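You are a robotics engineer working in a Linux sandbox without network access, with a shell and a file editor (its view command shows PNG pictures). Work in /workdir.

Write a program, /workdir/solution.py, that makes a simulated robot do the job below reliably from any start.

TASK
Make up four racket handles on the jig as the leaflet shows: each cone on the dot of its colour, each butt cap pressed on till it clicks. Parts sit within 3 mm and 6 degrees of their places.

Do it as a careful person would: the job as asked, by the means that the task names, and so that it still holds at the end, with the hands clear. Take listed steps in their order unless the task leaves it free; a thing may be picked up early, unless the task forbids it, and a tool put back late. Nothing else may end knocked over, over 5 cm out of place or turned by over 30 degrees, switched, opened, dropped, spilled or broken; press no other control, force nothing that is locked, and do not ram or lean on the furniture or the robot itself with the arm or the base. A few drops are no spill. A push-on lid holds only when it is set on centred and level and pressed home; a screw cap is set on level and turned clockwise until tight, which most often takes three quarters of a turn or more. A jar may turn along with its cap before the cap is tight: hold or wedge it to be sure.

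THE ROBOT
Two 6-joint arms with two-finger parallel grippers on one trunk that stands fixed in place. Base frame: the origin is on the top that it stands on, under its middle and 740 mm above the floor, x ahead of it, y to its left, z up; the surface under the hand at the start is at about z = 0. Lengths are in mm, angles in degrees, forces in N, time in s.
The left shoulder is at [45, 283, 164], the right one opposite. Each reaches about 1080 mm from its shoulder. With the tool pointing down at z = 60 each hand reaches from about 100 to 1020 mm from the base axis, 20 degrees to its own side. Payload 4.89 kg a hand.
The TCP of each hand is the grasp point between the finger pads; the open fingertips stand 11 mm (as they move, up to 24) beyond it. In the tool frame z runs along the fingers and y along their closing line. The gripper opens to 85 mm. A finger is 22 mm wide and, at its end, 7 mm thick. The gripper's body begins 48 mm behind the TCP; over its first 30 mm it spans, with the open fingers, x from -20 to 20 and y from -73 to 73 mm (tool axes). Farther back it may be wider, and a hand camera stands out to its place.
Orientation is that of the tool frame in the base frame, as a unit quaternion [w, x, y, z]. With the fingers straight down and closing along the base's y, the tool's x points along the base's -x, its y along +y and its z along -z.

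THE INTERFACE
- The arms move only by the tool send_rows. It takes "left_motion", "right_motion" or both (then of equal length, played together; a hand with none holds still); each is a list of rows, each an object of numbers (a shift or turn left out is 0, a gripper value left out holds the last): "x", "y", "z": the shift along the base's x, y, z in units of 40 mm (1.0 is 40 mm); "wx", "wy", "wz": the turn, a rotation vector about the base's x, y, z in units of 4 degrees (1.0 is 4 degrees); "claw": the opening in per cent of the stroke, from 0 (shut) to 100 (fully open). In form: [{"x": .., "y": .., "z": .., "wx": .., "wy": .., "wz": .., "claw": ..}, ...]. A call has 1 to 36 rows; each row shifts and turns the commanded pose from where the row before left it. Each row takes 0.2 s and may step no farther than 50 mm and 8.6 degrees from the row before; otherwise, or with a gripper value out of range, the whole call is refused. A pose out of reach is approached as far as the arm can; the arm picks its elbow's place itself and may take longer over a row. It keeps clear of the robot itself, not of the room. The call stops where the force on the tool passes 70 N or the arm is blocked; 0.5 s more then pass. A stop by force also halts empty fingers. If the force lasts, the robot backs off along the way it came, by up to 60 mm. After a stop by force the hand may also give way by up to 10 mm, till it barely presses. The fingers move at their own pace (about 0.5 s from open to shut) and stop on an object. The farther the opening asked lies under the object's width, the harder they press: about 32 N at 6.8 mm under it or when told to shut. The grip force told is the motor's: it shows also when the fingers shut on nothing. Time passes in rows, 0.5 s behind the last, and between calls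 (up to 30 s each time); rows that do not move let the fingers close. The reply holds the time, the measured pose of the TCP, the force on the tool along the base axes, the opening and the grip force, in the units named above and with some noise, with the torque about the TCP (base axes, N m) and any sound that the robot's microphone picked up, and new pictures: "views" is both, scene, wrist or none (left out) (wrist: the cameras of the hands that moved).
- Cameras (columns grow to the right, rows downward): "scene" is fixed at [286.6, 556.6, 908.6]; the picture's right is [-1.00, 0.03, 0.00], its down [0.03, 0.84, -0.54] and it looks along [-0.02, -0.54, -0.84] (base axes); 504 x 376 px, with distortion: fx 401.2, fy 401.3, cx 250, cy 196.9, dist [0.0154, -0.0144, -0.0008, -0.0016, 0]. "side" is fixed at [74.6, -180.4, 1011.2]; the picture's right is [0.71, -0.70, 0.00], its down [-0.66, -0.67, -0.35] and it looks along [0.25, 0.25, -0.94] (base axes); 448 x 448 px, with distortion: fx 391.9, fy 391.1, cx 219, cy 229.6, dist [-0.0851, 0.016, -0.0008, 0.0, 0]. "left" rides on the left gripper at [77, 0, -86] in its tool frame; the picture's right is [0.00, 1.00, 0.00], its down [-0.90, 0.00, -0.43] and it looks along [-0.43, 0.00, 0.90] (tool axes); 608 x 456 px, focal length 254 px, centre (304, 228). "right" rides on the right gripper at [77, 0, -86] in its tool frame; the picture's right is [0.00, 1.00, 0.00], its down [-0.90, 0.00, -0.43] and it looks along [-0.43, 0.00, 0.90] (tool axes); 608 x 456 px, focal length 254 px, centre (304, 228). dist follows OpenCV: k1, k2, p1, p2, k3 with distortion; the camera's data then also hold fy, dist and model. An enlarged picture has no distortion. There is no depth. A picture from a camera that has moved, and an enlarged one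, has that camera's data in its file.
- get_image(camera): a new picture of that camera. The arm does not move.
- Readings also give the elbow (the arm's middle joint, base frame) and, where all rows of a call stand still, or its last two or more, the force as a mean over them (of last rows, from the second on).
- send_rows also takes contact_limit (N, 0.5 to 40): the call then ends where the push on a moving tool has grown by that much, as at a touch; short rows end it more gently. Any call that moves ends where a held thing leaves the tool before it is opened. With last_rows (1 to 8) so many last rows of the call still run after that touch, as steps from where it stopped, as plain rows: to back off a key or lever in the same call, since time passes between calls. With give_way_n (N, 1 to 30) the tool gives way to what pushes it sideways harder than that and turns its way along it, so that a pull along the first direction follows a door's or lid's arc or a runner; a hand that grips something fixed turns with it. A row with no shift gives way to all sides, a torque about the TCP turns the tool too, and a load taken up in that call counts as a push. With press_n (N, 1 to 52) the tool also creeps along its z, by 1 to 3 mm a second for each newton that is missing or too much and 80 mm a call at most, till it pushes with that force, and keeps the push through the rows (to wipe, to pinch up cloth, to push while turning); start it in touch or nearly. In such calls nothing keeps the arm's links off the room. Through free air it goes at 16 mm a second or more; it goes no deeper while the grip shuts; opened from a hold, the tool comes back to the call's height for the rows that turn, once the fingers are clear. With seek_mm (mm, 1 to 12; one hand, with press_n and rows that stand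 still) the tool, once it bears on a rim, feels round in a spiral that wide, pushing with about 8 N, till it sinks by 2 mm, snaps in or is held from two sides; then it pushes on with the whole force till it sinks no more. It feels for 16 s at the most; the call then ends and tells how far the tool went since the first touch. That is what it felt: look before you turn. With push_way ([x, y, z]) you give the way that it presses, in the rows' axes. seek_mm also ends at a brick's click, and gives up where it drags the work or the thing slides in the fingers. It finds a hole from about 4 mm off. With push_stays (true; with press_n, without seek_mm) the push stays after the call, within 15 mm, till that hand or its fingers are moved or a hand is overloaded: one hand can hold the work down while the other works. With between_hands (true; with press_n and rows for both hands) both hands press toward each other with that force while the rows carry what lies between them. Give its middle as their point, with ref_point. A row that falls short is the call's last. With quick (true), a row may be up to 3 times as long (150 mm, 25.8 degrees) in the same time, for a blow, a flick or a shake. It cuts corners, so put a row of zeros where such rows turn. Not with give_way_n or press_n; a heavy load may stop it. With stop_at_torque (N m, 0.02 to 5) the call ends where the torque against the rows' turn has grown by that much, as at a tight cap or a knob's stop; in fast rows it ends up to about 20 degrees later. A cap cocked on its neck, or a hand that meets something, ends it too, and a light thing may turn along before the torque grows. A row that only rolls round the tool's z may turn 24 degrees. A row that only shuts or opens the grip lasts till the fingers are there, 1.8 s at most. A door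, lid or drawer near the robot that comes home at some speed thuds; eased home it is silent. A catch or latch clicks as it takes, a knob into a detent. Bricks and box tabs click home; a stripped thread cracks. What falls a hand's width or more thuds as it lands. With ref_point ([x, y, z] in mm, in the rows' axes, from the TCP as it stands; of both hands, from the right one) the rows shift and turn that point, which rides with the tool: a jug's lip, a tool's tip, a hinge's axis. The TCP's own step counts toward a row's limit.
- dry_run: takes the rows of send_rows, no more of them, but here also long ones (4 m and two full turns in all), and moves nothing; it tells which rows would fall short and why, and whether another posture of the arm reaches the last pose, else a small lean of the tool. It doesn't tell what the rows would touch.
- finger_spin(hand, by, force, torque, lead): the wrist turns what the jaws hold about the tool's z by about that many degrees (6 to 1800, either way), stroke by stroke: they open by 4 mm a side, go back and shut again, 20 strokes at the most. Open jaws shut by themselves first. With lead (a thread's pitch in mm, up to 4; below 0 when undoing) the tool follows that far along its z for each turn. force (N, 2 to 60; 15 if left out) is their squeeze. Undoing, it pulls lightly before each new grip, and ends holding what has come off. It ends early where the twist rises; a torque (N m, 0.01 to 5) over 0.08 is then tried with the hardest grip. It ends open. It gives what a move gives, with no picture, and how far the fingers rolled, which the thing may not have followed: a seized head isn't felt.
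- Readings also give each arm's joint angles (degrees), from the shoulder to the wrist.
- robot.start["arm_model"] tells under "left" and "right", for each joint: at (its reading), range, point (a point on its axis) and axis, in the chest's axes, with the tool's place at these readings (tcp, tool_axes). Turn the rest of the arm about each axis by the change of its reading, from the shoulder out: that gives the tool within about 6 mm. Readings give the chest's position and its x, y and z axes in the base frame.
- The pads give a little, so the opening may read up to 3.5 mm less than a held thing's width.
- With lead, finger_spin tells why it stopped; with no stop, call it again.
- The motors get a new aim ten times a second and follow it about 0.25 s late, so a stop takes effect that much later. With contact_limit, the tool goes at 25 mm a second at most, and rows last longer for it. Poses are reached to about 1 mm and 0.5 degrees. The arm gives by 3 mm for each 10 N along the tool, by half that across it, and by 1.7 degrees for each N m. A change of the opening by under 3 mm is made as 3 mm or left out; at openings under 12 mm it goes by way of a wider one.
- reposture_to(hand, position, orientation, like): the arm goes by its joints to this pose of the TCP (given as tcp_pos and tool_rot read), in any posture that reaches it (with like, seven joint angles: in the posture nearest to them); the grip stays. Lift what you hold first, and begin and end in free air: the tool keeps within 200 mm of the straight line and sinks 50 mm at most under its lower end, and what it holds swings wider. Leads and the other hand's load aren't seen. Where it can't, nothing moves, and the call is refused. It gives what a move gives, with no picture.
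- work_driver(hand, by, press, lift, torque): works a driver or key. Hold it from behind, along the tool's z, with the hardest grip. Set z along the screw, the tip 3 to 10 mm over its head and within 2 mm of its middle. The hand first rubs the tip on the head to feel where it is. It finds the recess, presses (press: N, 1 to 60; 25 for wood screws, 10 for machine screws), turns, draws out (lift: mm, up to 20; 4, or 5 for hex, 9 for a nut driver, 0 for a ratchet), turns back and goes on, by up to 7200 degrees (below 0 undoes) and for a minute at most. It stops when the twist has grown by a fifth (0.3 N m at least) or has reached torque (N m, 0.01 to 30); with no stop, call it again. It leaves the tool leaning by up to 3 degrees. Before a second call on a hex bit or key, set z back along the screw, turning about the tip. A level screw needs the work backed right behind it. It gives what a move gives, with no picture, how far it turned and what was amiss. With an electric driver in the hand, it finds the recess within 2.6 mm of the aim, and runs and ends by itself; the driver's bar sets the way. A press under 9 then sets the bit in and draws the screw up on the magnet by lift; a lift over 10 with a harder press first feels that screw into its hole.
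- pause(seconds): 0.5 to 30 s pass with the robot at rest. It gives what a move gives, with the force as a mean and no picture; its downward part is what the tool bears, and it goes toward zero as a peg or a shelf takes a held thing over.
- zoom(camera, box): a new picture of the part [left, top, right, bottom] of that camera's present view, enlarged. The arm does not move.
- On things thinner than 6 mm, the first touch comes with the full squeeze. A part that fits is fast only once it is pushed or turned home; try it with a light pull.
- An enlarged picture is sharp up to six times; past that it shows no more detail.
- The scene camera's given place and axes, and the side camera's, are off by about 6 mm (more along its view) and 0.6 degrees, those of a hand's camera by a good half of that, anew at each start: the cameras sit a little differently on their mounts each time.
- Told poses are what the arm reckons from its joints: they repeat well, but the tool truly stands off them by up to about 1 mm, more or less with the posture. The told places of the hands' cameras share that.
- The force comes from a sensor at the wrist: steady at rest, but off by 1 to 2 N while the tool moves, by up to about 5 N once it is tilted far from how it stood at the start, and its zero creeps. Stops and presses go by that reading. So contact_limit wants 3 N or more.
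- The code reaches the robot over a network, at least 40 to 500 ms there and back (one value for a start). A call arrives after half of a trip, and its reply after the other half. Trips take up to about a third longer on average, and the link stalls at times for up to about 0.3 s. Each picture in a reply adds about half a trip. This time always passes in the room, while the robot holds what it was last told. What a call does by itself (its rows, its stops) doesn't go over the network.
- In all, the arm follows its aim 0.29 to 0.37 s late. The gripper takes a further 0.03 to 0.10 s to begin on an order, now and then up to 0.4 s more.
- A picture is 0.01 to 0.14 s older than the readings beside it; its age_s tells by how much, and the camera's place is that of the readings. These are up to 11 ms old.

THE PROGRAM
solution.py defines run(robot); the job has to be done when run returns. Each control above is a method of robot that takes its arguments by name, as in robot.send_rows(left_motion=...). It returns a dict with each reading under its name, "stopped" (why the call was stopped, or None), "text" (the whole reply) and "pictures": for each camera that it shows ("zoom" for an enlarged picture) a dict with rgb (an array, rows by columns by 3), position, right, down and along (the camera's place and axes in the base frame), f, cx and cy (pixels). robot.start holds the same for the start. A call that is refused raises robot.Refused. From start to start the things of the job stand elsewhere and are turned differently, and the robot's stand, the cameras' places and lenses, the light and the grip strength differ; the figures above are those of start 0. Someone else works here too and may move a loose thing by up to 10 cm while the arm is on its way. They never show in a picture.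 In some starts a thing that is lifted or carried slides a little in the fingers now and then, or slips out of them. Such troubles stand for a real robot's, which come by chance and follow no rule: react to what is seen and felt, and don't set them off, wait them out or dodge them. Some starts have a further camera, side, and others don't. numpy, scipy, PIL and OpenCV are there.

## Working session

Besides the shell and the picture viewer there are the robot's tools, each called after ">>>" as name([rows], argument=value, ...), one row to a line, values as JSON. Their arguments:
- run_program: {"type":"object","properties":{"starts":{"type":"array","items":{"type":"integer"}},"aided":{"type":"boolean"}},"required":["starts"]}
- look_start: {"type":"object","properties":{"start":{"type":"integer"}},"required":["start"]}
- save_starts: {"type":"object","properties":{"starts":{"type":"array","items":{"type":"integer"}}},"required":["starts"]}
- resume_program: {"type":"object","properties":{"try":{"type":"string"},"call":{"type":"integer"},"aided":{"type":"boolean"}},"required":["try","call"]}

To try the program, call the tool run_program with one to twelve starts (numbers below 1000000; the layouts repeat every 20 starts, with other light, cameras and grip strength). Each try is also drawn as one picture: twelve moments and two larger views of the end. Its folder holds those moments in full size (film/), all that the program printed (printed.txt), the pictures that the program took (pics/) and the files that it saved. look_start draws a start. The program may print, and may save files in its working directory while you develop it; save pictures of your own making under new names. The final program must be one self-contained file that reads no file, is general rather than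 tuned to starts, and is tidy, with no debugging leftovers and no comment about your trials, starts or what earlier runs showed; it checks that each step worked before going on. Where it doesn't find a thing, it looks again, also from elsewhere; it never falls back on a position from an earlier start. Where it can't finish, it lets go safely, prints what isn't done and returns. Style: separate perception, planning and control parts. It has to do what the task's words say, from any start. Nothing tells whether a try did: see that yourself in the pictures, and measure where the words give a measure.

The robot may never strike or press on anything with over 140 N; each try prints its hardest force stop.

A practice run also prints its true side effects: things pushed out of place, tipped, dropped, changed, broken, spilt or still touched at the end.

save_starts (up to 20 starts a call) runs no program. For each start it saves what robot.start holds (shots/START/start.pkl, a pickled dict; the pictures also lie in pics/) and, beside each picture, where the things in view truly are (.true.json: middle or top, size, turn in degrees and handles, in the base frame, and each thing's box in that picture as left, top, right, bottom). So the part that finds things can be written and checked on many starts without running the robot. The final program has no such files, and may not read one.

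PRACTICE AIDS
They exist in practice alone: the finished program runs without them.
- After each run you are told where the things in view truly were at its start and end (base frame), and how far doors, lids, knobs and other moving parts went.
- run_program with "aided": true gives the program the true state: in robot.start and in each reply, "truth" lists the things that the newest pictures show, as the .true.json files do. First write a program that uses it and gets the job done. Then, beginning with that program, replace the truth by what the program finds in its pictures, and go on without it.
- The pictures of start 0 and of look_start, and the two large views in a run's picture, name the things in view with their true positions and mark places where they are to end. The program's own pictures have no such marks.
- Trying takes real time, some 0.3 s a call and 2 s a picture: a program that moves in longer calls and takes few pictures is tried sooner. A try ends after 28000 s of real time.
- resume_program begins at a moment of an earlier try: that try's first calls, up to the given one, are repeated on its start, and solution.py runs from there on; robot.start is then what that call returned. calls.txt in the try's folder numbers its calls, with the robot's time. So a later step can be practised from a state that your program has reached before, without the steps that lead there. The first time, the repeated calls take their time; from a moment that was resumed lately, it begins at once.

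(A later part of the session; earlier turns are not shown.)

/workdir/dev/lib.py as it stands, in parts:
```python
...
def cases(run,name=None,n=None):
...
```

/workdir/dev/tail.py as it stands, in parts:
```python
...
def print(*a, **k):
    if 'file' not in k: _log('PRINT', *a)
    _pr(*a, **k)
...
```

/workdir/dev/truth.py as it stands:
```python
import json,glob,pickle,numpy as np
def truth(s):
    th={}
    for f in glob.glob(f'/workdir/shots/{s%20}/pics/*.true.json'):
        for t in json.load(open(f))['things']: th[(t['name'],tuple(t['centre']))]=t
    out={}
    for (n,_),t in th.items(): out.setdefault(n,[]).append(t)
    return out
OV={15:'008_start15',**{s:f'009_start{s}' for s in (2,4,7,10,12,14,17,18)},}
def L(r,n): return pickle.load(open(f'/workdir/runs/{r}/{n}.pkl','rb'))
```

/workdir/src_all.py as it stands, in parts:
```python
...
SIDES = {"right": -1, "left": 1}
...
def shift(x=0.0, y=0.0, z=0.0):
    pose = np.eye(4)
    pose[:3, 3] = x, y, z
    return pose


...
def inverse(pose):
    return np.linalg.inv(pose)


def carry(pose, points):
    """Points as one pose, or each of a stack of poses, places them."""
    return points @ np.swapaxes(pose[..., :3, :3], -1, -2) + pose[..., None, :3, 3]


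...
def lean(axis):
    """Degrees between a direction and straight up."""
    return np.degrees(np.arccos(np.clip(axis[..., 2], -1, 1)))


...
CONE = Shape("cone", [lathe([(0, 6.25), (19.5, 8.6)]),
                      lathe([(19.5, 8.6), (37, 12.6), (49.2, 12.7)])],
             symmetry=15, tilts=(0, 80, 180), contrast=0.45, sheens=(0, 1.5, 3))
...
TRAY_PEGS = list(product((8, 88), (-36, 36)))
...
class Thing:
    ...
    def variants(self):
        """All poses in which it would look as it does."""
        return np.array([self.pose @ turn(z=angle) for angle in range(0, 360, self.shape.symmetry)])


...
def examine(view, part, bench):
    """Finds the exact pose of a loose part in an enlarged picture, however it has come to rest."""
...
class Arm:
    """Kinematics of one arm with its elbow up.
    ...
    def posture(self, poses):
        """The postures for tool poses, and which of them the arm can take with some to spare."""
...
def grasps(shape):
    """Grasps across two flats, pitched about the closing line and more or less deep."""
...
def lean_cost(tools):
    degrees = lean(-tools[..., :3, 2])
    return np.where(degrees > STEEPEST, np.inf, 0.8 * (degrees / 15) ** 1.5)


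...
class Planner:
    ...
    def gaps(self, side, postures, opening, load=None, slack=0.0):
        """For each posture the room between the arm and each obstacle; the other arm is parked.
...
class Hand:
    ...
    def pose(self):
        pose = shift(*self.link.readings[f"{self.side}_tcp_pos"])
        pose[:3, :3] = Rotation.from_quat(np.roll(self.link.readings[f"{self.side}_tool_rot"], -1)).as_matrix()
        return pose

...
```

View /workdir/v/a.png

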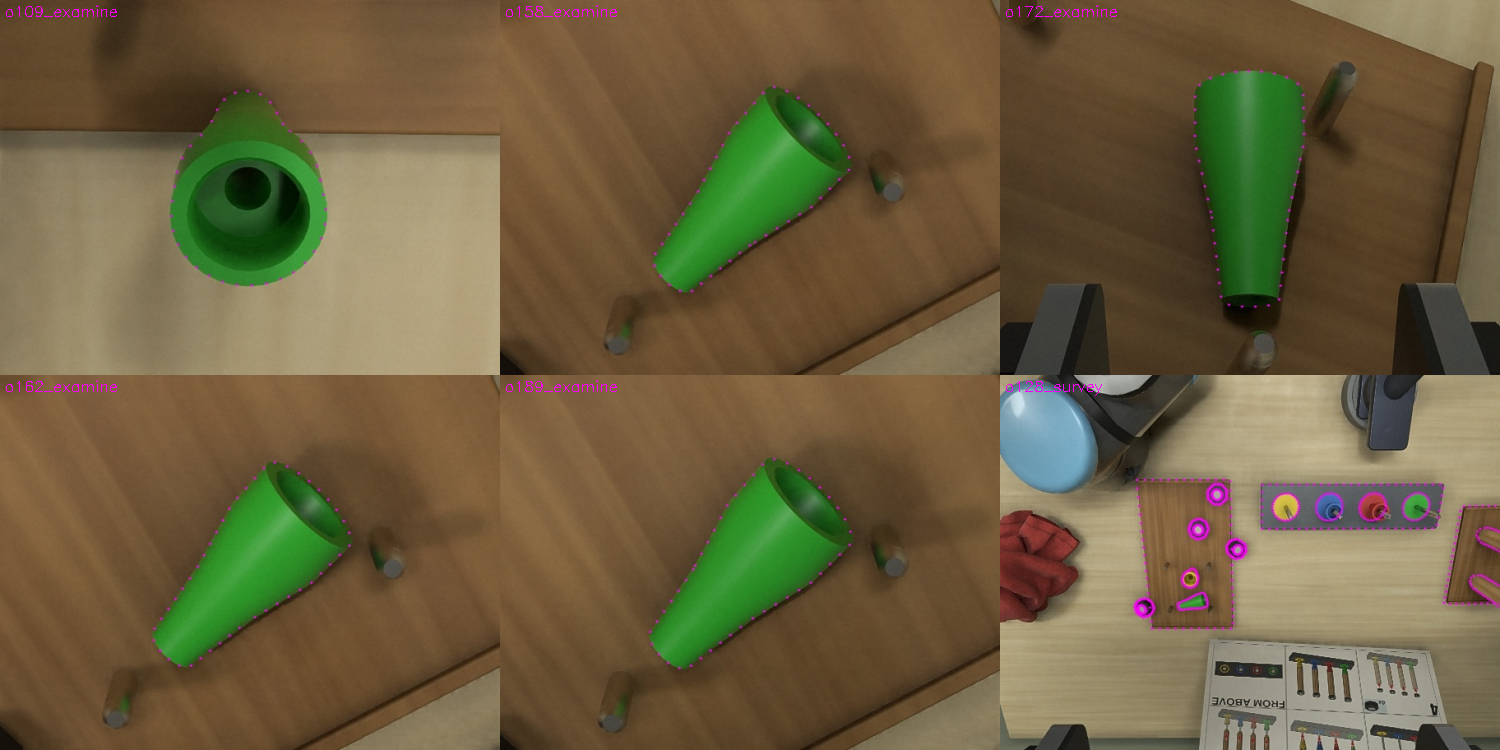

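```bash
cd /workdir && cat dev/p7.py; cat src/d_control.py
```

```text
from lib import *
st=pickle.load(open('shots/15/start.pkl','rb'))
arms={h:Arm(st['arm_model'][h],np.array(st['chest position'])) for h in SIDES}
def bench(s):
    t=truth(s); b=Bench()
    if 'cone board' in t: d=np.round((np.array(t['cone board'][0]['centre'][:2])-(250,-245))/50)*50
    else: d=np.array(t['red t-shirt'][0]['centre'][:2])-(267,-544)
    b.low=np.array([-60,-654+d[1]]); b.high=np.array([640,704])+d
    lf=t['handle leaflet'][0]['centre']
    b.clutter=[Thing(LEAFLET,shift(lf[0]-96,lf[1])@turn(y=-LEAFLET_SLOPE))]
    for c,a,(x,y) in (((269,-550),36,(52,90)),((270,578),90,(64,70))): b.clutter.append(Thing(Shape('heap',[block((-x,x),(-y,y),(0,90))]),shift(*(d+c))@turn(z=a)))
    j=t['handle jig'][0]; b.jig=Thing(JIG,shift(*j['centre'][:2])@turn(z=j['yaw'])); b.dots=list(COLOURS)
    hs=np.array([k['centre'][:2] for k in t['wooden handle']]); e=hs[2]-hs[0]
    b.boards=[Thing(TRAY,shift(*(d+(250,-245)))),Thing(RACK,shift(*hs.mean(0))@turn(z=np.degrees(np.arctan2(e[1],e[0]))))]
    for name,shape in (('handle cone',CONE),('wooden handle',HANDLE),('butt cap',CAP)):
        for i,k in enumerate(t[name]):
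            b.loose.append(Thing(shape,shift(*k['centre'])@turn(z=k['yaw'])@turn(y=k['tilt'])@shift(*-shape.middle),COLOURS[i] if shape is CONE else None))
    return b
def order(b):
    return sorted(range(4),key=lambda k:-min(length(b.seat(CAP,k).centre-a.shoulder) for a in arms.values()))
def sim(b):
    poses={}
    pl=Planner(b,arms,lambda s:poses[s]); poses.update(pl.parks); act=None
    def go(side,goal,op,load=None):
        nonlocal act
        t0=time.time()
        if act not in (None,side):
            r=pl.route(act,pl.parks[act],40); poses[act]=pl.parks[act]
            if r is None: print('   NO PARK ROUTE')
        r=pl.route(side,goal,op,load); act=side; poses[side]=goal
        return 'NOROUTE' if r is None else f'{len(r)}/{time.time()-t0:.0f}s'
    for side in SIDES:
        out=[]
        for distance,roll in ((380, 0), (190, -135), (190, -45), (190, 45), (190, 135)):
            places=pl.viewpoints(side,b.jig.centre,distance); places.sort(key=lambda place: place.cost + abs(np.degrees(place.posture[5]) - roll) / 25)
            out.append(go(side,places[0].tool,85) if places else 'none')
        if any(o[0] in 'nN' for o in out): print('  cal',side,out)
    for shape in PARTS:
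        out=[]
        for k in order(b):
            seat=b.seat(shape,k); parts=[p for p in b.loose if p.label==seat.label]; tg=pl.seating(seat); t0=time.time()
            plan=None; fails=Counter()
            for p in pl.plans(parts,tg,{s:1.5*(act not in (None,s)) for s in SIDES}):
                if fails[p.side,p.part]<3:
                    if pl.route(p.side,p.pick.tool@shift(z=-STANDOFF),p.grasp.opening) is not None: plan=p; break
                    fails[p.side,p.part]+=1
            if fails: out.append(f'FAILS {sum(fails.values())} {time.time()-t0:.0f}s')
            if plan is None: out.append(f'NO PLAN t{[round(p.tilt) for p in parts]}'); b.loose.remove(parts[0]); b.seated.add((shape,k)); continue
            g=plan.grasp; r1=go(plan.side,plan.pick.tool@shift(z=-STANDOFF),g.opening)
            poses[plan.side]=shift(z=pl.lift(plan.part))@plan.pick.tool; b.loose.remove(plan.part)
            a=pl.by_effort(plan.side,pl.accesses(plan.side,tg,g.held,g.opening))[0]
            r2=go(plan.side,shift(z=tg.rise)@a.tool@shift(z=-tg.back),round(shape.width),replace(plan.part,pose=g.held))
            poses[plan.side]=a.tool@shift(z=-STANDOFF); b.seated.add((shape,k)); x=''
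            if shape is CAP: x=''.join(s[0] for s in SIDES if pl.presses(s,seat)) or 'NOPRESS'
            out.append(f'{plan.side[0]} c{plan.cost:.0f} l{lean(-plan.pick.tool[:3,2]):.0f}/{lean(-a.tool[:3,2]):.0f} {r1} {r2} {x}')
        print('  ',shape.name[:4],' | '.join(out))
    go('left' if act=='right' else 'right',pl.parks['left' if act=='right' else 'right'],85)
if __name__=='__main__':
    for s in [int(a) for a in sys.argv[1:]]:
        print('==',s); sim(bench(s)); sys.stdout.flush()


# ======================================================================================
# Control: the robot's calls, the hands' moves and the taking of pictures
# ======================================================================================

MOST_ROWS = 36
ARM_GIVE = 0.5         # mm for each N along the tool
STILL = {"x": 0}
TILES = [(left, 74, left + 288, 290) for left in (24, 160, 296)]


class Link:
    """Passes calls to the robot, keeps its latest readings and counts the clicks that it hears."""

    def __init__(self, robot):
        self.robot, self.readings, self.clicks = robot, robot.start, 0

    def call(self, control, **arguments):
        try:
            reply = getattr(self.robot, control)(**arguments)
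        except self.robot.Refused as refusal:
            raise Trouble(f"{control} was refused: {refusal}") from refusal
        if "left_tcp_pos" in reply:
            self.readings = reply
        heard = [line for line in reply["text"].splitlines() if line.startswith("heard")]
        self.clicks += any("snap" in line or "click" in line for line in heard)
        return reply


def row(move, rotation=(0, 0, 0)):
    values = np.concatenate([np.divide(move, 40), np.divide(rotation, 4)])
    return dict(zip(("x", "y", "z", "wx", "wy", "wz"), values.tolist()))


class Hand:
    def __init__(self, link, side):
        self.link, self.side = link, side
        self.load = None     # the held part, in the tool frame
        self.opening = 85    # to which the fingers open

    @property
    def pose(self):
        pose = shift(*self.link.readings[f"{self.side}_tcp_pos"])
        pose[:3, :3] = Rotation.from_quat(np.roll(self.link.readings[f"{self.side}_tool_rot"], -1)).as_matrix()
        return pose

    @property
    def width(self):
        return max(round(self.link.readings[f"{self.side}_width"]), 0)

    @property
    def held(self):
        """The held part in the base frame."""
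        return replace(self.load, pose=self.pose @ self.load.pose)

    def holds(self, shape):
        return abs(self.width - shape.width) < 4

    def near(self, pose, distance, degrees):
        move, rotation = difference(self.pose, pose)
        return length(move) < distance and length(rotation) < degrees

    def send(self, rows, **options):
        """Plays rows, and tells why they were stopped, if they were."""
        for first in range(0, len(rows), MOST_ROWS):
            motion = {f"{self.side}_motion": rows[first:first + MOST_ROWS]}
            stopped = self.link.call("send_rows", **motion, **options)["stopped"]
            if self.load and not self.holds(self.load.shape):
                lost, self.load = self.load, None
                raise Trouble(f"the {lost.label} has slipped out of the fingers")
            if stopped:
                return stopped
        return None

    def rows(self, poses):
        return [row(*difference(start, end)) for start, end in zip([self.pose, *poses], poses)]

    def line(self, goal, step):
        """Poses, a step apart, on the straight way to a goal."""
        start = self.pose
        move, rotation = difference(start, goal)
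        count = int(max(length(move) / step, length(rotation) / min(step, 7))) + 1
        return [shift(*start[:3, 3] + share * move) @ turn(*share * rotation) @ shift(*-start[:3, 3]) @ start
                for share in np.linspace(0, 1, count + 1)[1:]]

    def thin(self, poses, step, degrees):
        """As few of a fine run of poses as keep each step within bounds."""
        kept = [self.pose]
        for pose, following in zip(poses, poses[1:]):
            move, rotation = difference(kept[-1], following)
            if length(move) > step or length(rotation) > degrees:
                kept.append(pose)
        return kept[1:] + [poses[-1]]

    def reaches(self, poses):
        """Whether the robot agrees that it can follow a fine run of poses."""
        rows = self.rows(self.thin(poses, 90, 25))[:MOST_ROWS]
        return "every row is in reach" in self.link.call("dry_run", **{f"{self.side}_motion": rows})["text"]

    def follow(self, poses):
        """Goes through free air along a run of poses."""
        stopped = self.send(self.rows(self.thin(poses, 40, 7)) + [STILL] * 2)
        if stopped or not self.near(poses[-1], 6, 4):
            raise Trouble(f"the {self.side} arm did not get there: {stopped or 'it fell short'}")

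    def glide(self, goal):
        self.follow(self.line(goal, 4))

    def aim(self, goal, point):
        """Goes to a pose and trims it till a point of the tool frame is as it would be there."""
        self.glide(goal)
        for _ in range(4):
            error = (carry(goal, point) - carry(self.pose, point))[0] * (1, 1, 0)
            if np.abs(error).max() < 0.6:
                break
            self.send([row(np.round(error))] + [STILL] * 2)

    def touch(self, move, step, limit):
        """Shifts the tool till it meets a force, and tells whether it did."""
        count = int(np.ceil(length(move) / step))
        return bool(count and self.send([row(np.divide(move, count))] * count + [STILL], contact_limit=limit))

    def feel(self, move, step=5.0, limit=7.0):
        """Shifts the tool till something stops it twice at the same place; tells whether it did."""
        way, start, left = np.divide(move, length(move) + 1e-9), self.pose[:3, 3], length(move)
        while left > 0.5 and self.touch(way * left, step, limit):
            before, left = left, length(move) - (self.pose[:3, 3] - start) @ way
            if before - left < 1.5:
                return True
        return False

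    def push(self, force, **options):
        """Presses straight down with a force, and eases off again by as much as the arm gave."""
        self.send([STILL] * 6, press_n=force, push_way=[0, 0, -1], **options)
        self.send([row((0, 0, ARM_GIVE * force)), STILL])

    def spread(self, opening):
        """Sets the empty fingers, or lets go of what they hold."""
        self.load, self.opening = None, opening
        if abs(self.width - opening) > 2:
            self.send([{"claw": opening / 0.85}, STILL])

    def shut(self):
        self.send([{"claw": 0}, STILL, STILL])


class Eyes:
    """Takes pictures with the hand cameras and masks the robot in them."""

    def __init__(self, link, hands, arms):
        self.link, self.hands, self.arms = link, hands, arms
        self.cameras = {side: Camera() for side in SIDES}

    def look(self, side):
        picture = self.link.call("get_image", camera=side)["pictures"][side]
        masks = []
        for name, hand in self.hands.items():
            masks += self.arms[name].body(hand.pose, 66)[:5] + [Thing(gripper(hand.width), hand.pose)]
        return View(picture, self.cameras[side], masks)

    def enlarge(self, side, whole, box):
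        picture = self.link.call("zoom", camera=side, box=[int(edge) for edge in box])["pictures"]["zoom"]
        return View(picture, self.cameras[side], whole.masks, whole)

    def close_up(self, side, whole, points, margin):
        """An enlarged picture of some points and so many mm round them."""
        pixels = whole.project(points)
        span = np.ptp(pixels, axis=0) + 2 * margin * whole.scale(points.mean(0))
        size = np.clip(np.ceil(max(span / (4, 3))), 26, whole.size[0] // 4) * np.array([4, 3])
        corner = np.clip(np.round((pixels.min(0) + pixels.max(0) - size) / 2), 0, whole.size - size)
        return self.enlarge(side, whole, [*corner, *corner + size])

    def overview(self, side):
        """A whole picture and enlarged tiles of it."""
        whole = self.look(side)
        return whole, [self.enlarge(side, whole, box) for box in TILES]
```

```bash
cd /workdir && cat src/b_perception.py
```

```text
# ======================================================================================
# Perception: finding the shapes in the pictures of the hand cameras
# ======================================================================================

MOVED = 115.0          # how far round its old place a thing is looked for


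def ramp(value, zero, one):
    return np.clip((value - zero) / (one - zero), 0, 1)


# How much a pixel is of a tone, from a = log(red / green), b = log(green / blue) and the
# brightness, all three relative to the bench top.
TONES = {
    "top": lambda a, b, light: ramp(np.hypot(a, b / 2), 0.09, 0.05),
    "red": lambda a, b, light: ramp(a - b, 0.25, 0.55) * ramp(a, 0.15, 0.35),
    "green": lambda a, b, light: (0.35 * ramp(a, 0, -0.15) * ramp(b, 0.2, 0.5)
                                  + 0.65 * ramp(np.minimum(-a, b + 0.3), 0.2, 0.45)),
    "blue": lambda a, b, light: (0.3 * ramp(-a - b, 0, 0.25) * ramp(a, 0.1, 0)
                                 + 0.7 * ramp(np.minimum(0.1 - a, -b), 0.3, 0.48)),
    "yellow": lambda a, b, light: ramp(b - 1.5 * a, 0.15, 0.4) * ramp(a, -0.3, -0.15),
    "wood": lambda a, b, light: (ramp(a, 0.025, 0.085) * ramp(a, 0.22, 0.15)
                                 * ramp(b, 0, 0.06) * ramp(b, 0.5, 0.35)),
    "brown": lambda a, b, light: ramp(a, 0.08, 0.17) * ramp(a, 0.5, 0.35) * ramp(b, 0, 0.1),
    "grey": lambda a, b, light: ramp(np.hypot(a + 0.11, b + 0.24), 0.22, 0.1),
    "dark": lambda a, b, light: ((0.6 * ramp(light, 0.75, 0.45) + 0.4 * ramp(light, 0.4, 0.1))
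                                 * ramp(a + b, 0.3, 0.05) * ramp(np.hypot(a, b + 0.15), 0.65, 0.45)),
    "vivid": lambda a, b, light: ramp(np.hypot(a, b), 0.45, 0.6),
}


def sample(image, pixels):
    """Values of a picture at (column, row) places; zero outside it."""
    places = np.resize(np.clip(pixels - 0.5, -9, 9999), (pixels.size // 512 + 1, 256, 2))
    values = cv2.remap(image, places.astype(np.float32), None, cv2.INTER_LINEAR)
    values = values.reshape(-1, *image.shape[2:])[:pixels.size // 2]
    return values.reshape(pixels.shape[:-1] + image.shape[2:])


class Camera:
    """What has been learnt of a hand camera: its colour balance and the error of its mount."""

    def __init__(self):
        self.balance = None
        self.mount = np.eye(4)
        self.calibrated = False


class View:
    """A picture with its geometry. The masks are things that hide what lies behind them."""

    def __init__(self, picture, camera, masks=(), whole=None):
        self.camera, self.masks = camera, list(masks)
        self.f, self.principal = picture["f"], np.array([picture["cx"], picture["cy"]])
        self.told = shift(*picture["position"])
        axes = np.array([picture["right"], picture["down"], picture["along"]])
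        self.told[:3, :3] = Rotation.from_matrix(axes.T).as_matrix()
        rgb = cv2.GaussianBlur(picture["rgb"].astype(np.float32), (0, 0), 0.8)
        self.size = np.array(rgb.shape[1::-1])
        if camera.balance is None:
            camera.balance = self.bench_colour(rgb)
        rgb /= camera.balance
        rgb /= self.exposure(rgb, whole)
        self.light = rgb.mean(2)
        logs = np.log(rgb + 0.03)
        self.a, self.b = logs[..., 0] - logs[..., 1], logs[..., 1] - logs[..., 2]
        self.contrast = np.dstack([self.light, np.diff(rgb, axis=2) * np.float32([5, 2])])
        self.tones = {}

    def bench_colour(self, rgb):
        """The commonest colour of the top in front of the robot."""
        pixels = self.project(grid((100, -450), (420, 450), 8).reshape(-1, 3))
        colours = sample(rgb, pixels)
        colours = colours[colours.min(1) > 0]
        hues = np.diff(np.log(colours), axis=1)
        usual = np.median(hues, axis=0)
        for _ in range(5):
            alike = np.abs(hues - usual).max(1) < 0.06
            usual = hues[alike].mean(0)
        return np.median(colours[alike], axis=0).astype(np.float32)

    def exposure(self, rgb, whole):
        """The brightness of the bench top; an enlargement takes it from its whole picture."""
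        light = rgb.mean(2)
        if whole is None:
            hues = np.diff(np.log(rgb + 0.03), axis=2)
            return np.percentile(light[np.abs(hues).max(2) < 0.06], 70)
        pixels = grid((4, 4), self.size - 4, 8)[..., :2]
        same = (pixels - self.principal) * whole.f / self.f + whole.principal
        return np.median(sample(light, pixels) / (sample(whole.light, same) + 1e-3))

    @property
    def eye(self):
        return self.told @ self.camera.mount

    def tone(self, name):
        if name not in self.tones:
            self.tones[name] = TONES[name](self.a, self.b, self.light).astype(np.float32)
        return self.tones[name]

    def pixels(self, points):
        """Where points of the camera's own frame show."""
        return points[..., :2] / np.maximum(points[..., 2:], 1) * self.f + self.principal

    def project(self, points):
        eye = self.eye
        return self.pixels((points - eye[:3, 3]) @ eye[:3, :3])

    def scale(self, point):
        """Pixels to the mm at a point."""
        return self.f / max((point - self.eye[:3, 3]) @ self.eye[:3, 2], 1)

    def open_area(self, others=(), behind=None):
        """One where no mask and none of the other things shows (in front of `behind`, if given)."""
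        area = np.ones(self.size[::-1], np.uint8)
        eye = self.eye
        masks = [mask for mask in self.masks if behind is None or self.screens(mask, behind)]
        for thing in masks + list(others):
            for piece in thing.shape.pieces:
                if behind is not None and thing in others and not self.hides(thing, piece, behind):
                    continue
                corners = carry(inverse(eye) @ thing.pose, piece.corners)
                corners = corners[corners[:, 2] > 10]
                if len(corners) > 2:
                    hull = cv2.convexHull(np.round(self.pixels(corners) - 0.5).astype(np.int32))
                    cv2.fillConvexPoly(area, hull, 0)
        border = 1 + 2 * int(np.ceil(self.f / 300))
        return cv2.erode(area, np.ones((border, border), np.uint8)).astype(np.float32)

    def screens(self, mask, thing):
        """Whether a mask lies at the lines of sight to a thing."""
        corners = carry(thing.pose, np.vstack([piece.skin(40) for piece in thing.shape.body]))
        return mask.distance(np.linspace(self.eye[:3, 3], corners, 30)).min() < 12

    @staticmethod
    def hides(thing, piece, other):
        """Whether a piece reaches high enough to hide some of another thing from above."""
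        return carry(thing.pose, piece.corners)[:, 2].max() > other.centre[2] + 2


def grid(low, high, step):
    """Points on the plane z = 0, rows along y and columns along x."""
    x, y = np.meshgrid(np.arange(low[0], high[0], step), np.arange(low[1], high[1], step))
    return np.stack([x, y, np.zeros_like(x)], -1).astype(float)


def trace(corners, pixels, count):
    """Points round the convex hull of projected corners, their outward normals, and the hull."""
    order = cv2.convexHull(pixels.astype(np.float32), returnPoints=False)[:, 0]
    corners, pixels = corners[order], pixels[order]
    sides = np.roll(pixels, -1, 0) - pixels
    spans = length(sides) + 1e-9
    normals = sides[:, ::-1] * (1, -1) / spans[:, None]
    normals *= np.sign(np.sum(normals * (pixels - pixels.mean(0))))
    ends = np.cumsum(spans)
    along = (np.arange(count) + 0.5) * ends[-1] / count
    side = np.searchsorted(ends, along)
    share = 1 - (ends[side] - along) / spans[side]
    points = corners[side] + share[:, None] * (np.roll(corners, -1, 0) - corners)[side]
    return points, normals[side], (normals, np.sum(normals * pixels, 1))


def outline(view, shape, placed, count):
    """Edge points of a shape placed in the camera's frame, and normals that lead out of its tone."""
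    def pixels(points):
        return view.pixels(carry(placed, points))

    weights = np.array([piece.half.sum() for piece in shape.body])
    traces = [trace(piece.corners, pixels(piece.corners), int(count * weight / weights.sum()))
              for piece, weight in zip(shape.body, weights)]
    edges = []
    for points, normals, hull in traces:
        outer = np.ones(len(points), bool)
        for _, _, other in traces:
            if other is not hull:
                outer &= (pixels(points) @ other[0].T - other[1]).max(1) > -0.1
        edges.append((points[outer], normals[outer]))
    if placed[:3, 2] @ placed[:3, 3] < -0.3 * length(placed[:3, 3]):
        for spot in shape.spots:
            points, normals, _ = trace(spot, pixels(spot), count // 2)
            edges.append((points, -normals))
    return np.vstack([e[0] for e in edges]), np.vstack([e[1] for e in edges])


def edge_depth(scale):
    """How many pixels to either side of an edge the picture is read."""
    return np.clip(0.7 * scale, 2, 6)


def distinctness(shape, within, without):
    """How surely the step between two samples of a picture is that of a shape's outline."""
    step = length(within - without) / ((within + without)[..., 0] / 2 + 0.05)
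    return ramp(step, 0.45 * shape.contrast, shape.contrast)


def find_edges(view, thing, pixels, normals, reach, scale):
    """For each point the offset along its normal of the edge where a thing ends, and its worth.

    `reach` is how many pixels off the edge is expected.
    """
    step = max(0.5, reach / 6)
    pad = int(np.ceil(edge_depth(scale) / step))
    half = int(np.ceil(2.5 * reach / step)) + pad + 2
    offsets = np.arange(-half, half + 1) * step
    lines = pixels[:, None] + offsets[:, None] * normals[:, None]
    tones = [sample(view.tone(thing.tone), lines - sheen * scale * normals[:, None])
             for sheen in thing.shape.sheens]
    contrast = sample(view.contrast, lines)
    gate = ramp(np.max(tones, 0)[:, :-2 * pad] - tones[0][:, 2 * pad:], 0, 0.5)
    gate *= distinctness(thing.shape, contrast[:, :-2 * pad], contrast[:, 2 * pad:])
    slope = np.sum(np.gradient(contrast, axis=1) ** 2, -1)
    offsets, slope = offsets[pad:-pad], slope[:, pad:-pad]
    best = (gate * np.sqrt(slope) * np.exp(-0.5 * (offsets / reach) ** 2)).argmax(1)
    weights = slope * np.exp(-0.5 * ((offsets - offsets[best, None]) / max(step, 1.2)) ** 2) + 1e-12
    return weights @ offsets / weights.sum(1), gate[np.arange(len(best)), best]


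def adjust(sightings, thing, spread, reach):
    """The parameters that lay a thing's outline on the edges of some pictures.

    A sighting is (view, open area, function from the parameters to the thing's pose in the
    camera's frame). The parameters are expected near zero, within their `spread`.
    """
    spread = np.append(spread, 0.35)   # the last one takes up the blur's swelling of the outline
    values = np.zeros(len(spread))
    for reach_now in np.geomspace(reach, 0.3, 12):
        normal, pull = np.diag(spread ** -2.0), -values * spread ** -2.0
        for view, area, place in sightings:
            placed = place(values)
            scale = view.f / max(carry(placed, thing.shape.middle)[0, 2], 1)
            points, normals = outline(view, thing.shape, placed, 110)
            pixels = view.pixels(carry(placed, points))
            width = max(reach_now * scale, 1.2)
            offsets, worth = find_edges(view, thing, pixels, normals, width, scale)
            slopes = np.ones((len(points), len(values)))
            for i, nudge in enumerate(np.eye(len(values))[:-1] * 0.01):
                moved = view.pixels(carry(place(values + nudge), points))
                slopes[:, i] = np.sum((moved - pixels) * normals, 1) / 0.01
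            errors = offsets - values[-1]
            weights = worth * sample(area, pixels) / (1 + (1.2 * errors / width) ** 2) ** 2
            weights *= 12 / len(points) / max(0.35, 0.06 * scale, width / 12) ** 2
            normal += slopes.T @ (weights[:, None] * slopes)
            pull += slopes.T @ (weights * errors)
        values += np.linalg.solve(normal, pull)
    return values[:-1]


def support(view, area, thing):
    """How well a picture bears a thing out, from 0 to 1, and the share of it that is in sight."""
    placed = inverse(view.eye) @ thing.pose
    points, normals = outline(view, thing.shape, placed, 110)
    pixels = view.pixels(carry(placed, points))
    scale = view.scale(thing.centre)
    across, slack = edge_depth(scale) * normals, max(1.3, 0.45 * scale)
    offsets, worth = find_edges(view, thing, pixels, normals, 1.5 * slack, scale)
    in_sight = sample(area, pixels) > 0.5
    distinct = in_sight * distinctness(thing.shape, sample(view.contrast, pixels - across),
                                       sample(view.contrast, pixels + across))
    toned = in_sight * sample(view.tone(thing.tone), pixels - across)
    borne_out = np.sum(in_sight & (worth > 0.3) & (np.abs(offsets) < slack))
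    against_its_like = distinct[(worth <= 0.3) & (toned > 0.15)].sum()
    share = borne_out / max(in_sight.sum() - 0.8 * against_its_like, 25)
    return share * ramp(np.percentile(toned, 90), 0.3, 0.5), in_sight.mean()


def fit(view, area, thing, spread, reach, axes=np.eye(4), pivot=None):
    """The thing at the pose near its own that suits a picture best, with that pose's score.

    `spread` tells how far it may shift (mm) along and turn (degrees) about the given axes.
    """
    frame = axes.copy()
    frame[:3, 3] = thing.centre if pivot is None else pivot
    to_camera, own = inverse(view.eye) @ frame, inverse(frame) @ thing.pose

    def moved(values):
        return shift(*values[:3]) @ turn(*values[3:6]) @ own

    values = adjust([(view, area, lambda v: to_camera @ moved(v))], thing, np.maximum(spread, 0.01), reach)
    fitted = replace(thing, pose=frame @ moved(values))
    fitted.score = support(view, area, fitted)[0]
    return fitted


def attitudes(shape, tilt):
    """The ways in which a shape can rest at a tilt, each on z = 0 with its middle over the origin."""
    if tilt % 180:
        angles = range(0, 360, 45 if tilt < 45 else 10)
    else:
        angles = range(0, shape.symmetry, 15 if shape in PARTS else 3)
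    tilted = turn(y=tilt) @ shift(*-shape.middle)
    lowest = min(carry(tilted, piece.corners)[:, 2].min() for piece in shape.pieces)
    return [shift(z=-lowest) @ turn(z=angle) @ tilted for angle in angles]


def guesses(view, area, sought, tilt, places, band):
    """Rough poses, best first, at which the tone fills the outline and stops outside it."""
    shape, tone = sought.shape, view.tone(sought.tone)
    poses = attitudes(shape, tilt)
    centres = places + carry(poses[0], shape.middle)[0]
    pixels = view.project(centres)
    blur = max(int(0.7 * shape.width * view.scale(centres.mean(0))), 1)
    likely = sample(cv2.blur(ramp(tone, 0.3, 0.5) * area, (blur, blur)), pixels) > 0.15
    places = places[likely]
    tiles = np.floor(places[:, :2] / max(90, 2 * shape.width)) @ (1, 1000)
    found = []
    for tile in np.unique(tiles):
        group = places[tiles == tile]
        middle = group.mean(0)
        scores = []
        for pose in poses:
            points, normals = outline(view, shape, inverse(view.eye) @ shift(*middle) @ pose, 36)
            pixels = view.project(carry(pose, points) + group[:, None])
            across = normals * max(band * view.scale(middle), 1.5)
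            drop = sample(tone, pixels - across) - sample(tone, pixels + across)
            scores.append((drop * sample(area, pixels)).mean(1))
        found += [replace(sought, pose=shift(*place) @ poses[best], score=score) for place, best, score
                  in zip(group, np.argmax(scores, 0), np.max(scores, 0)) if score > 0.15]
    return sorted(found, key=lambda thing: -thing.score)


def flat(places):
    """The ground for things that stand on the bare top."""
    return 0.0


def resting_spread(shape, free_height=0.0):
    """How far a thing that rests on the bench may be off a rough pose."""
    tilt = 12 if shape is CAP else 1.5 if shape in PARTS else 0
    return np.array([8, 8, free_height, tilt, tilt, 20])


def settle(view, thing, ground, least_tilt):
    """The thing moved along the line of sight onto the ground; a slight tilt is taken for none."""
    pose, foot = thing.pose, thing.centre
    if thing.tilt < least_tilt:
        pose = shift(*thing.centre) @ turn(z=heading(pose)) @ shift(*-thing.shape.middle)
    corners = carry(pose, thing.shape.corners)
    if least_tilt <= thing.tilt <= 180 - least_tilt:
        foot = corners[corners[:, 2].argmin()]
    sight = thing.centre - view.eye[:3, 3]
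    return replace(thing, pose=shift(*sight * (ground(foot) - corners[:, 2].min()) / sight[2]) @ pose)


def search(view, area, sought, low, high, ground, tilts, most):
    """Up to so many things like the one sought for each tilt, between two corners of the bench."""
    band = np.clip(sought.shape.width / 10, 2.5, 7)
    places = grid(low, high, band).reshape(-1, 3)
    places[:, 2] = ground(places)
    found = []
    for tilt in tilts:
        rough = guesses(view, area, sought, tilt, places, band)
        for _ in range(most):
            if rough:
                thing = fit(view, area, rough[0], resting_spread(sought.shape), band)
                thing.score *= ramp(support(view, area, thing)[1], 0.3, 0.7)
                found.append(settle(view, thing, ground, 12) if thing.shape is CAP else thing)
                apart = rough[0].distance(np.array([other.centre for other in rough])) > 6
                rough = [other for other, keep in zip(rough, apart) if keep]
    return found


def merit(thing):
    """A thing's score, less a little for attitudes that are seldom met."""
    return thing.score - 0.12 * (thing.tilt > 45)


def choose(views, areas, found, most):
    """The best of the things found, judged in all pictures, none of them inside another."""
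    for thing in found:
        votes = []
        for view, area in zip(views, areas):
            if support(view, area, thing)[1] > 0.6:
                votes.append(fit(view, area, thing, resting_spread(thing.shape), 5).score)
        thing.score = (2 * thing.score + sum(votes)) / (2 + len(votes))
    chosen = []
    for thing in sorted(found, key=merit, reverse=True):
        if len(chosen) < most and thing.score > 0.4 and all(
                min(other.distance(thing.centre), thing.distance(other.centre)) > 6 for other in chosen):
            chosen.append(thing)
    return chosen


def borrows_edges(view, area, thing, bench):
    """Whether what looks like a toppled part is just the rim of the jig or of a board."""
    if thing.tilt < 45:
        return False
    rims = [edging(other) for other in [bench.jig] + bench.boards]
    return support(view, area * view.open_area(rims), thing)[0] < 0.55


def find_all(views, sought, most, bench, known, ground):
    """Looks all over the bench for things like the one sought; the known ones are passed over."""
    areas = [view.open_area(known) for view in views]
    found, chosen = [], []
    for tilts in (sought.shape.tilts[:1], sought.shape.tilts[1:]):
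        if sum(thing.score > 0.75 for thing in chosen) < most:
            for view, area in zip(views, areas):
                more = search(view, area, sought, bench.low, bench.high, ground, tilts, most + 1)
                found += [thing for thing in more
                          if thing.score > 0.4 and not borrows_edges(view, area, thing, bench)]
            chosen = choose(views, areas, [replace(thing) for thing in found], most)
    return chosen


def top_maps(views, tone, places):
    """For each picture, where on the bench's plane a tone shows, and where the picture sees it."""
    pixels = [view.project(places) for view in views]
    return (np.array([sample(view.tone(tone), at) > 0.5 for view, at in zip(views, pixels)]),
            np.array([sample(view.open_area(), at) > 0.5 for view, at in zip(views, pixels)]))


def patches(mask, places, least):
    """The broad, connected patches of a map that have at least so many cells, the largest first."""
    mask = cv2.morphologyEx(mask.astype(np.uint8), cv2.MORPH_OPEN, np.ones((7, 7), np.uint8))
    count, labels = cv2.connectedComponents(mask)
    found = [places[labels == label][:, :2] for label in range(1, count)]
    return sorted((patch for patch in found if len(patch) >= least), key=len, reverse=True)


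def measure_room(views, bench):
    """Finds how far the top reaches, and the leaflet and the heaps of cloth on it."""
    places = grid((-60, -900), (900, 900), 6)
    shows, seen = top_maps(views, "top", places)
    top = patches((shows & seen).any(0), places, 600)
    if not top:
        raise Trouble("the bench top is not in sight")
    top = np.vstack(top)
    back, wall = np.percentile(top[:, 0], (0.5, 99.5))
    right, left = np.percentile(top[:, 1], (0.3, 99.7))
    bench.low, bench.high = np.array([back, right]), np.array([wall, left])
    on_top = ((places[..., :2] > bench.low) & (places[..., :2] < bench.high)).all(-1)
    bench.clutter = []
    shows, seen = top_maps(views, "grey", places)
    paper = cv2.morphologyEx((shows & seen).any(0).astype(np.uint8), cv2.MORPH_CLOSE, np.ones((7, 7), np.uint8))
    for sheet in patches(paper & on_top & (places[..., 0] > wall - 270), places, 900)[:1]:
        front = sheet[sheet[:, 0] < sheet[:, 0].min() + 36]
        middle = (front[:, 1].min() + front[:, 1].max()) / 2
        bench.clutter.append(Thing(LEAFLET, shift(front[:, 0].min(), middle) @ turn(y=-LEAFLET_SLOPE)))
    shows, seen = top_maps(views, "vivid", places)
    for heap in patches((shows | ~seen).all(0) & (shows & seen).any(0) & on_top, places, 200):
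        middle, size, angle = cv2.minAreaRect(heap.astype(np.float32))
        x, y = np.maximum(np.array(size) / 2 - 20, 10)
        bench.clutter.append(Thing(Shape("heap", [block((-x, x), (-y, y), (0, 90))]),
                                   shift(*middle) @ turn(z=angle)))


def nearest_variant(thing, pose):
    """The thing with that one of its like poses which is turned least from the given pose."""
    variants = thing.variants()
    return replace(thing, pose=variants[np.argmax(variants[:, :3, 0] @ pose[:3, 0])])


def read_dots(views, jig):
    """The colour of each station's dot."""
    shares = np.zeros((len(STATIONS), len(COLOURS)))
    for view, (i, x), (j, colour) in product(views, enumerate(STATIONS), enumerate(COLOURS)):
        rim = view.project(carry(jig.pose, ring(0.75 * DOT_RADIUS, JIG_TOP, x=x)))
        shares[i, j] += sample(view.tone(colour), rim).mean()
    dots = [COLOURS[j] for j in shares.argmax(1)]
    if len(set(dots)) < len(dots):
        raise Trouble("the colours of the dots are not clear")
    return dots


def face_tray(views, tray, parts):
    """The cone board, turned so that its pegs lie where the pictures show something standing."""
    def evidence(pose):
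        total = 0.0
        for view, (x, y) in product(views, TRAY_PEGS):
            pixels = view.project(carry(pose, np.vstack([ring(3, z, 8, x, y) for z in (17, 25, 33)])))
            if sample(areas[view], pixels).min() > 0.5:
                spread = np.std(np.log(sample(view.light, pixels) + 0.02))
                total += min(spread, 0.2) - 0.08
        return total

    areas = {view: view.open_area(parts) for view in views}
    return replace(tray, pose=max(tray.variants(), key=evidence))


def survey(views, bench):
    """Finds the jig, the boards and the loose parts, and tells whether no part is missing."""
    fixed = [Thing(POST, np.eye(4))] + bench.clutter
    jigs = find_all(views, Thing(JIG, None), 1, bench, fixed, flat)
    if not jigs:
        return False
    bench.jig = nearest_variant(jigs[0], (bench.jig or jigs[0]).pose)
    bench.dots = bench.dots or read_dots(views, bench.jig)
    known = fixed + bench.assembly() + [Thing(DOTS, bench.jig.pose)]
    trays = find_all(views, Thing(TRAY, None), 1, bench, known, flat)
    bench.boards = trays + find_all(views, Thing(RACK, None), 1, bench, known + trays, flat)
    bench.loose = []
    for shape in PARTS:
        wanted = [bench.seat(shape, station).colour for station in range(len(STATIONS))
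                  if (shape, station) not in bench.seated]
        for colour in dict.fromkeys(wanted):
            bench.loose += find_all(views, Thing(shape, None, colour), wanted.count(colour),
                                    bench, known, bench.ground)
    bench.boards[:len(trays)] = [face_tray(views, tray, bench.loose) for tray in trays]
    return len(bench.loose) + len(bench.seated) == len(PARTS) * len(STATIONS)


def calibrate(camera, views, jig):
    """Learns the error of a camera's mount from pictures of the jig taken from several sides."""
    def mount(values):
        return shift(*values[:3]) @ turn(*values[3:6])

    def placed(values):
        return shift(*values[6:8]) @ jig.pose @ turn(z=values[8])

    def sighting(view):
        return view, view.open_area(), lambda values: inverse(view.told @ mount(values)) @ placed(values)

    sightings = [sighting(view) for view in views]
    values = adjust(sightings, jig, (4, 4, 4, 0.4, 0.4, 0.4, 8, 8, 2), 8)
    camera.mount = mount(values)
    jig = replace(jig, pose=placed(values))
    if min(support(view, area, jig)[0] for view, area, _ in sightings) < 0.5:
        camera.mount = np.eye(4)
        raise Trouble("the pictures of the jig do not agree")
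    camera.calibrated = True


def track(view, thing, others, ground):
    """Updates a thing from a picture, looking round its old place if it is no longer there.

    Tells whether the picture shows it.
    """
    best = fit(view, view.open_area(others, behind=thing), thing, resting_spread(thing.shape), 6)
    if thing.shape is CAP:
        best = settle(view, best, ground, 12)
    if best.score < 0.5:
        low, high = thing.centre[:2] - MOVED, thing.centre[:2] + MOVED
        tilts = [tilt for tilt in thing.shape.tilts if tilt < 45 or abs(tilt - thing.tilt) < 20]
        found = search(view, view.open_area(others), thing, low, high, ground, tilts, 2)
        found = [other for other in found if other.score > 0.7 and length(other.centre - thing.centre) > 12]
        best = max([best] + found, key=merit)
    if best.score > 0.45:
        thing.pose, thing.score = nearest_variant(best, thing.pose).pose, best.score
    return best.score > 0.45


def refresh(view, bench, near):
    """Brings the things round a point up to date."""
    for thing in [bench.jig] + bench.boards + bench.loose:
        others = [other for other in bench.loose + bench.assembly() if other is not thing]
        if thing.distance(near) < 140 and support(view, view.open_area(others, thing), thing)[1] > 0.5:
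            if thing.shape in PARTS:
                track(view, thing, others + [Thing(DOTS, bench.jig.pose)], bench.ground)
            else:
                track(view, thing, others, flat)


def examine(view, part, bench):
    """Finds the exact pose of a loose part in an enlarged picture, however it has come to rest."""
    shape = part.shape
    area = view.open_area([other for other in bench.loose + bench.assembly() if other is not part], part)
    low, high = part.centre[:2] - 10, part.centre[:2] + 10
    found = [fit(view, area, part, resting_spread(shape), 3)]
    found += search(view, area, part, low, high, bench.ground, [t for t in shape.tilts if t < 45], 1)
    upright = [thing for thing in found if thing.tilt < 45 and thing.score > 0.75]
    if not upright:
        found += search(view, area, part, low, high, bench.ground, [t for t in shape.tilts if t > 45], 1)
        end_for_end = shift(z=shape.top) @ turn(y=180)
        found += [fit(view, area, replace(thing, pose=thing.pose @ end_for_end), resting_spread(shape), 3)
                  for thing in found if abs(thing.tilt - 90) < 5]
    best = fit(view, area, max(upright or found, key=merit), resting_spread(shape, 2.5), 1.5)
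    settled = settle(view, best, bench.ground, 7 if shape is CAP else 15)
    settled = fit(view, area, settled, resting_spread(shape, 1) if settled.tilt else (3, 3, 0, 0, 0, 10), 2)
    if settled.score > best.score - 0.2:
        best = settled
    if best.score < 0.5:
        raise Trouble(f"the {part.label} is not where it was")
    part.pose, part.score = best.pose, best.score


def find_held(view, load, tool):
    """The held part in the tool frame; it may have slid or swung between the pads."""
    area = view.open_area(behind=replace(load, pose=tool @ load.pose))
    pads = shift(z=fingertip(load.shape.width) - 8)
    found = []
    for slides, swings in (((0, -3, 4), (0,)), ((-4, 0, 5, 10, 16), (-24, -12, 0, 12, 24))):
        if not found or max(thing.score for thing in found) < 0.75:
            for slide, swing in product(slides, swings):
                pose = shift(z=-slide) @ tool @ pads @ turn(y=swing) @ inverse(pads) @ load.pose
                found.append(fit(view, area, replace(load, pose=pose), (3, 1, 3, 1, 4, 1), 3,
                                 tool, (tool @ pads)[:3, 3]))
    best = max(found, key=lambda thing: thing.score - length(difference(load.pose, inverse(tool) @ thing.pose)[1]) / 250)
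    if best.score < 0.45:
        raise Trouble(f"the {load.label} cannot be made out in the fingers")
    return replace(best, pose=inverse(tool) @ best.pose)


def find_seated(view, seat, others):
    """A part on the jig as a picture shows it."""
    top = carry(seat.pose, np.array([0, 0, seat.shape.top]))[0]
    return fit(view, view.open_area(others, seat), seat, (1.5, 1.5, 1, 0.6, 0.6, 8), 2.5, pivot=top)
```

```bash
cd /workdir && export OMP_NUM_THREADS=1 && cat > dev/q2.py <<'E'
from lib import *
st=pickle.load(open('shots/15/start.pkl','rb'))
arms={h:Arm(st['arm_model'][h],np.array(st['chest position'])) for h in SIDES}
for name,n,a,tr in cases('017_start39','examine',189):
    v,part,b=a
    examine(v,part,b)
    print(part.centre,part.pose[:3,2],part.tilt)
    for t in b.boards[:1]:
        for x,y in TRAY_PEGS:
            p=carry(t.pose,np.array([x,y,18.]))[0]; print(p,'in cone frame',carry(inverse(part.pose),p)[0])
    poses={}
    pl=Planner(b,arms,lambda s:poses[s]); poses.update(pl.parks)
    for side in SIDES:
        best=[]
        for g in grasps(CONE):
            tools=part.variants()@inverse(g.held); ok=np.isfinite(lean_cost(tools))
            for T in tools[ok]:
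                tracks=np.stack([shift(z=u)@T@shift(z=-o) for u,o in ((0,0),(20,0),(60,0),(0,15),(0,40),(0,90))])
                po,fine=arms[side].posture(tracks)
                if fine.all():
                    gp=pl.gaps(side,po,g.opening).min(0); best.append((gp.min(),gp.argmin(),lean(-T[:3,2]),g.opening,g.cost))
        best.sort(reverse=True); print(side,len(best)); print(np.array(best[:8]))
E
python dev/q2.py
```

```text
[ 327.53 -290.     18.89] [-0.33  0.92  0.21] 77.6862914025247
[ 260.6 -329.1   18. ] in cone frame [-1.11 76.15 10.14]
[ 260.64 -257.1    18.  ] in cone frame [13.01 51.94 76.47]
[ 340.6  -329.14   18.  ] in cone frame [ -7.92   0.81 -15.9 ]
[ 340.64 -257.14   18.  ] in cone frame [  6.2  -23.39  50.42]
right 744
[[ 2.99 30.   44.46 40.    1.2 ]
 [ 2.83 30.   42.32 40.    1.2 ]
 [ 2.83 30.   42.32 40.    1.2 ]
 [ 2.54 24.   42.32 35.    2.7 ]
 [ 2.54 24.   42.32 35.    2.7 ]
 [ 2.18 30.   44.46 35.    2.7 ]
 [ 1.98 30.   27.33 40.    1.2 ]
 [ 1.98 30.   27.33 40.    1.2 ]]
left 600
[[ 2.73 30.   18.68 40.    1.2 ]
 [ 2.67 30.   18.68 35.    2.7 ]
 [ 2.49 24.   28.43 35.    2.7 ]
 [ 2.47 30.   14.01 40.    0.5 ]
 [ 2.43 30.   14.01 40.    1.2 ]
 [ 2.34 30.   14.01 35.    2.  ]
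 [ 2.3  30.   14.01 35.    2.7 ]
 [ 1.85 24.   28.43 40.    1.2 ]]
```

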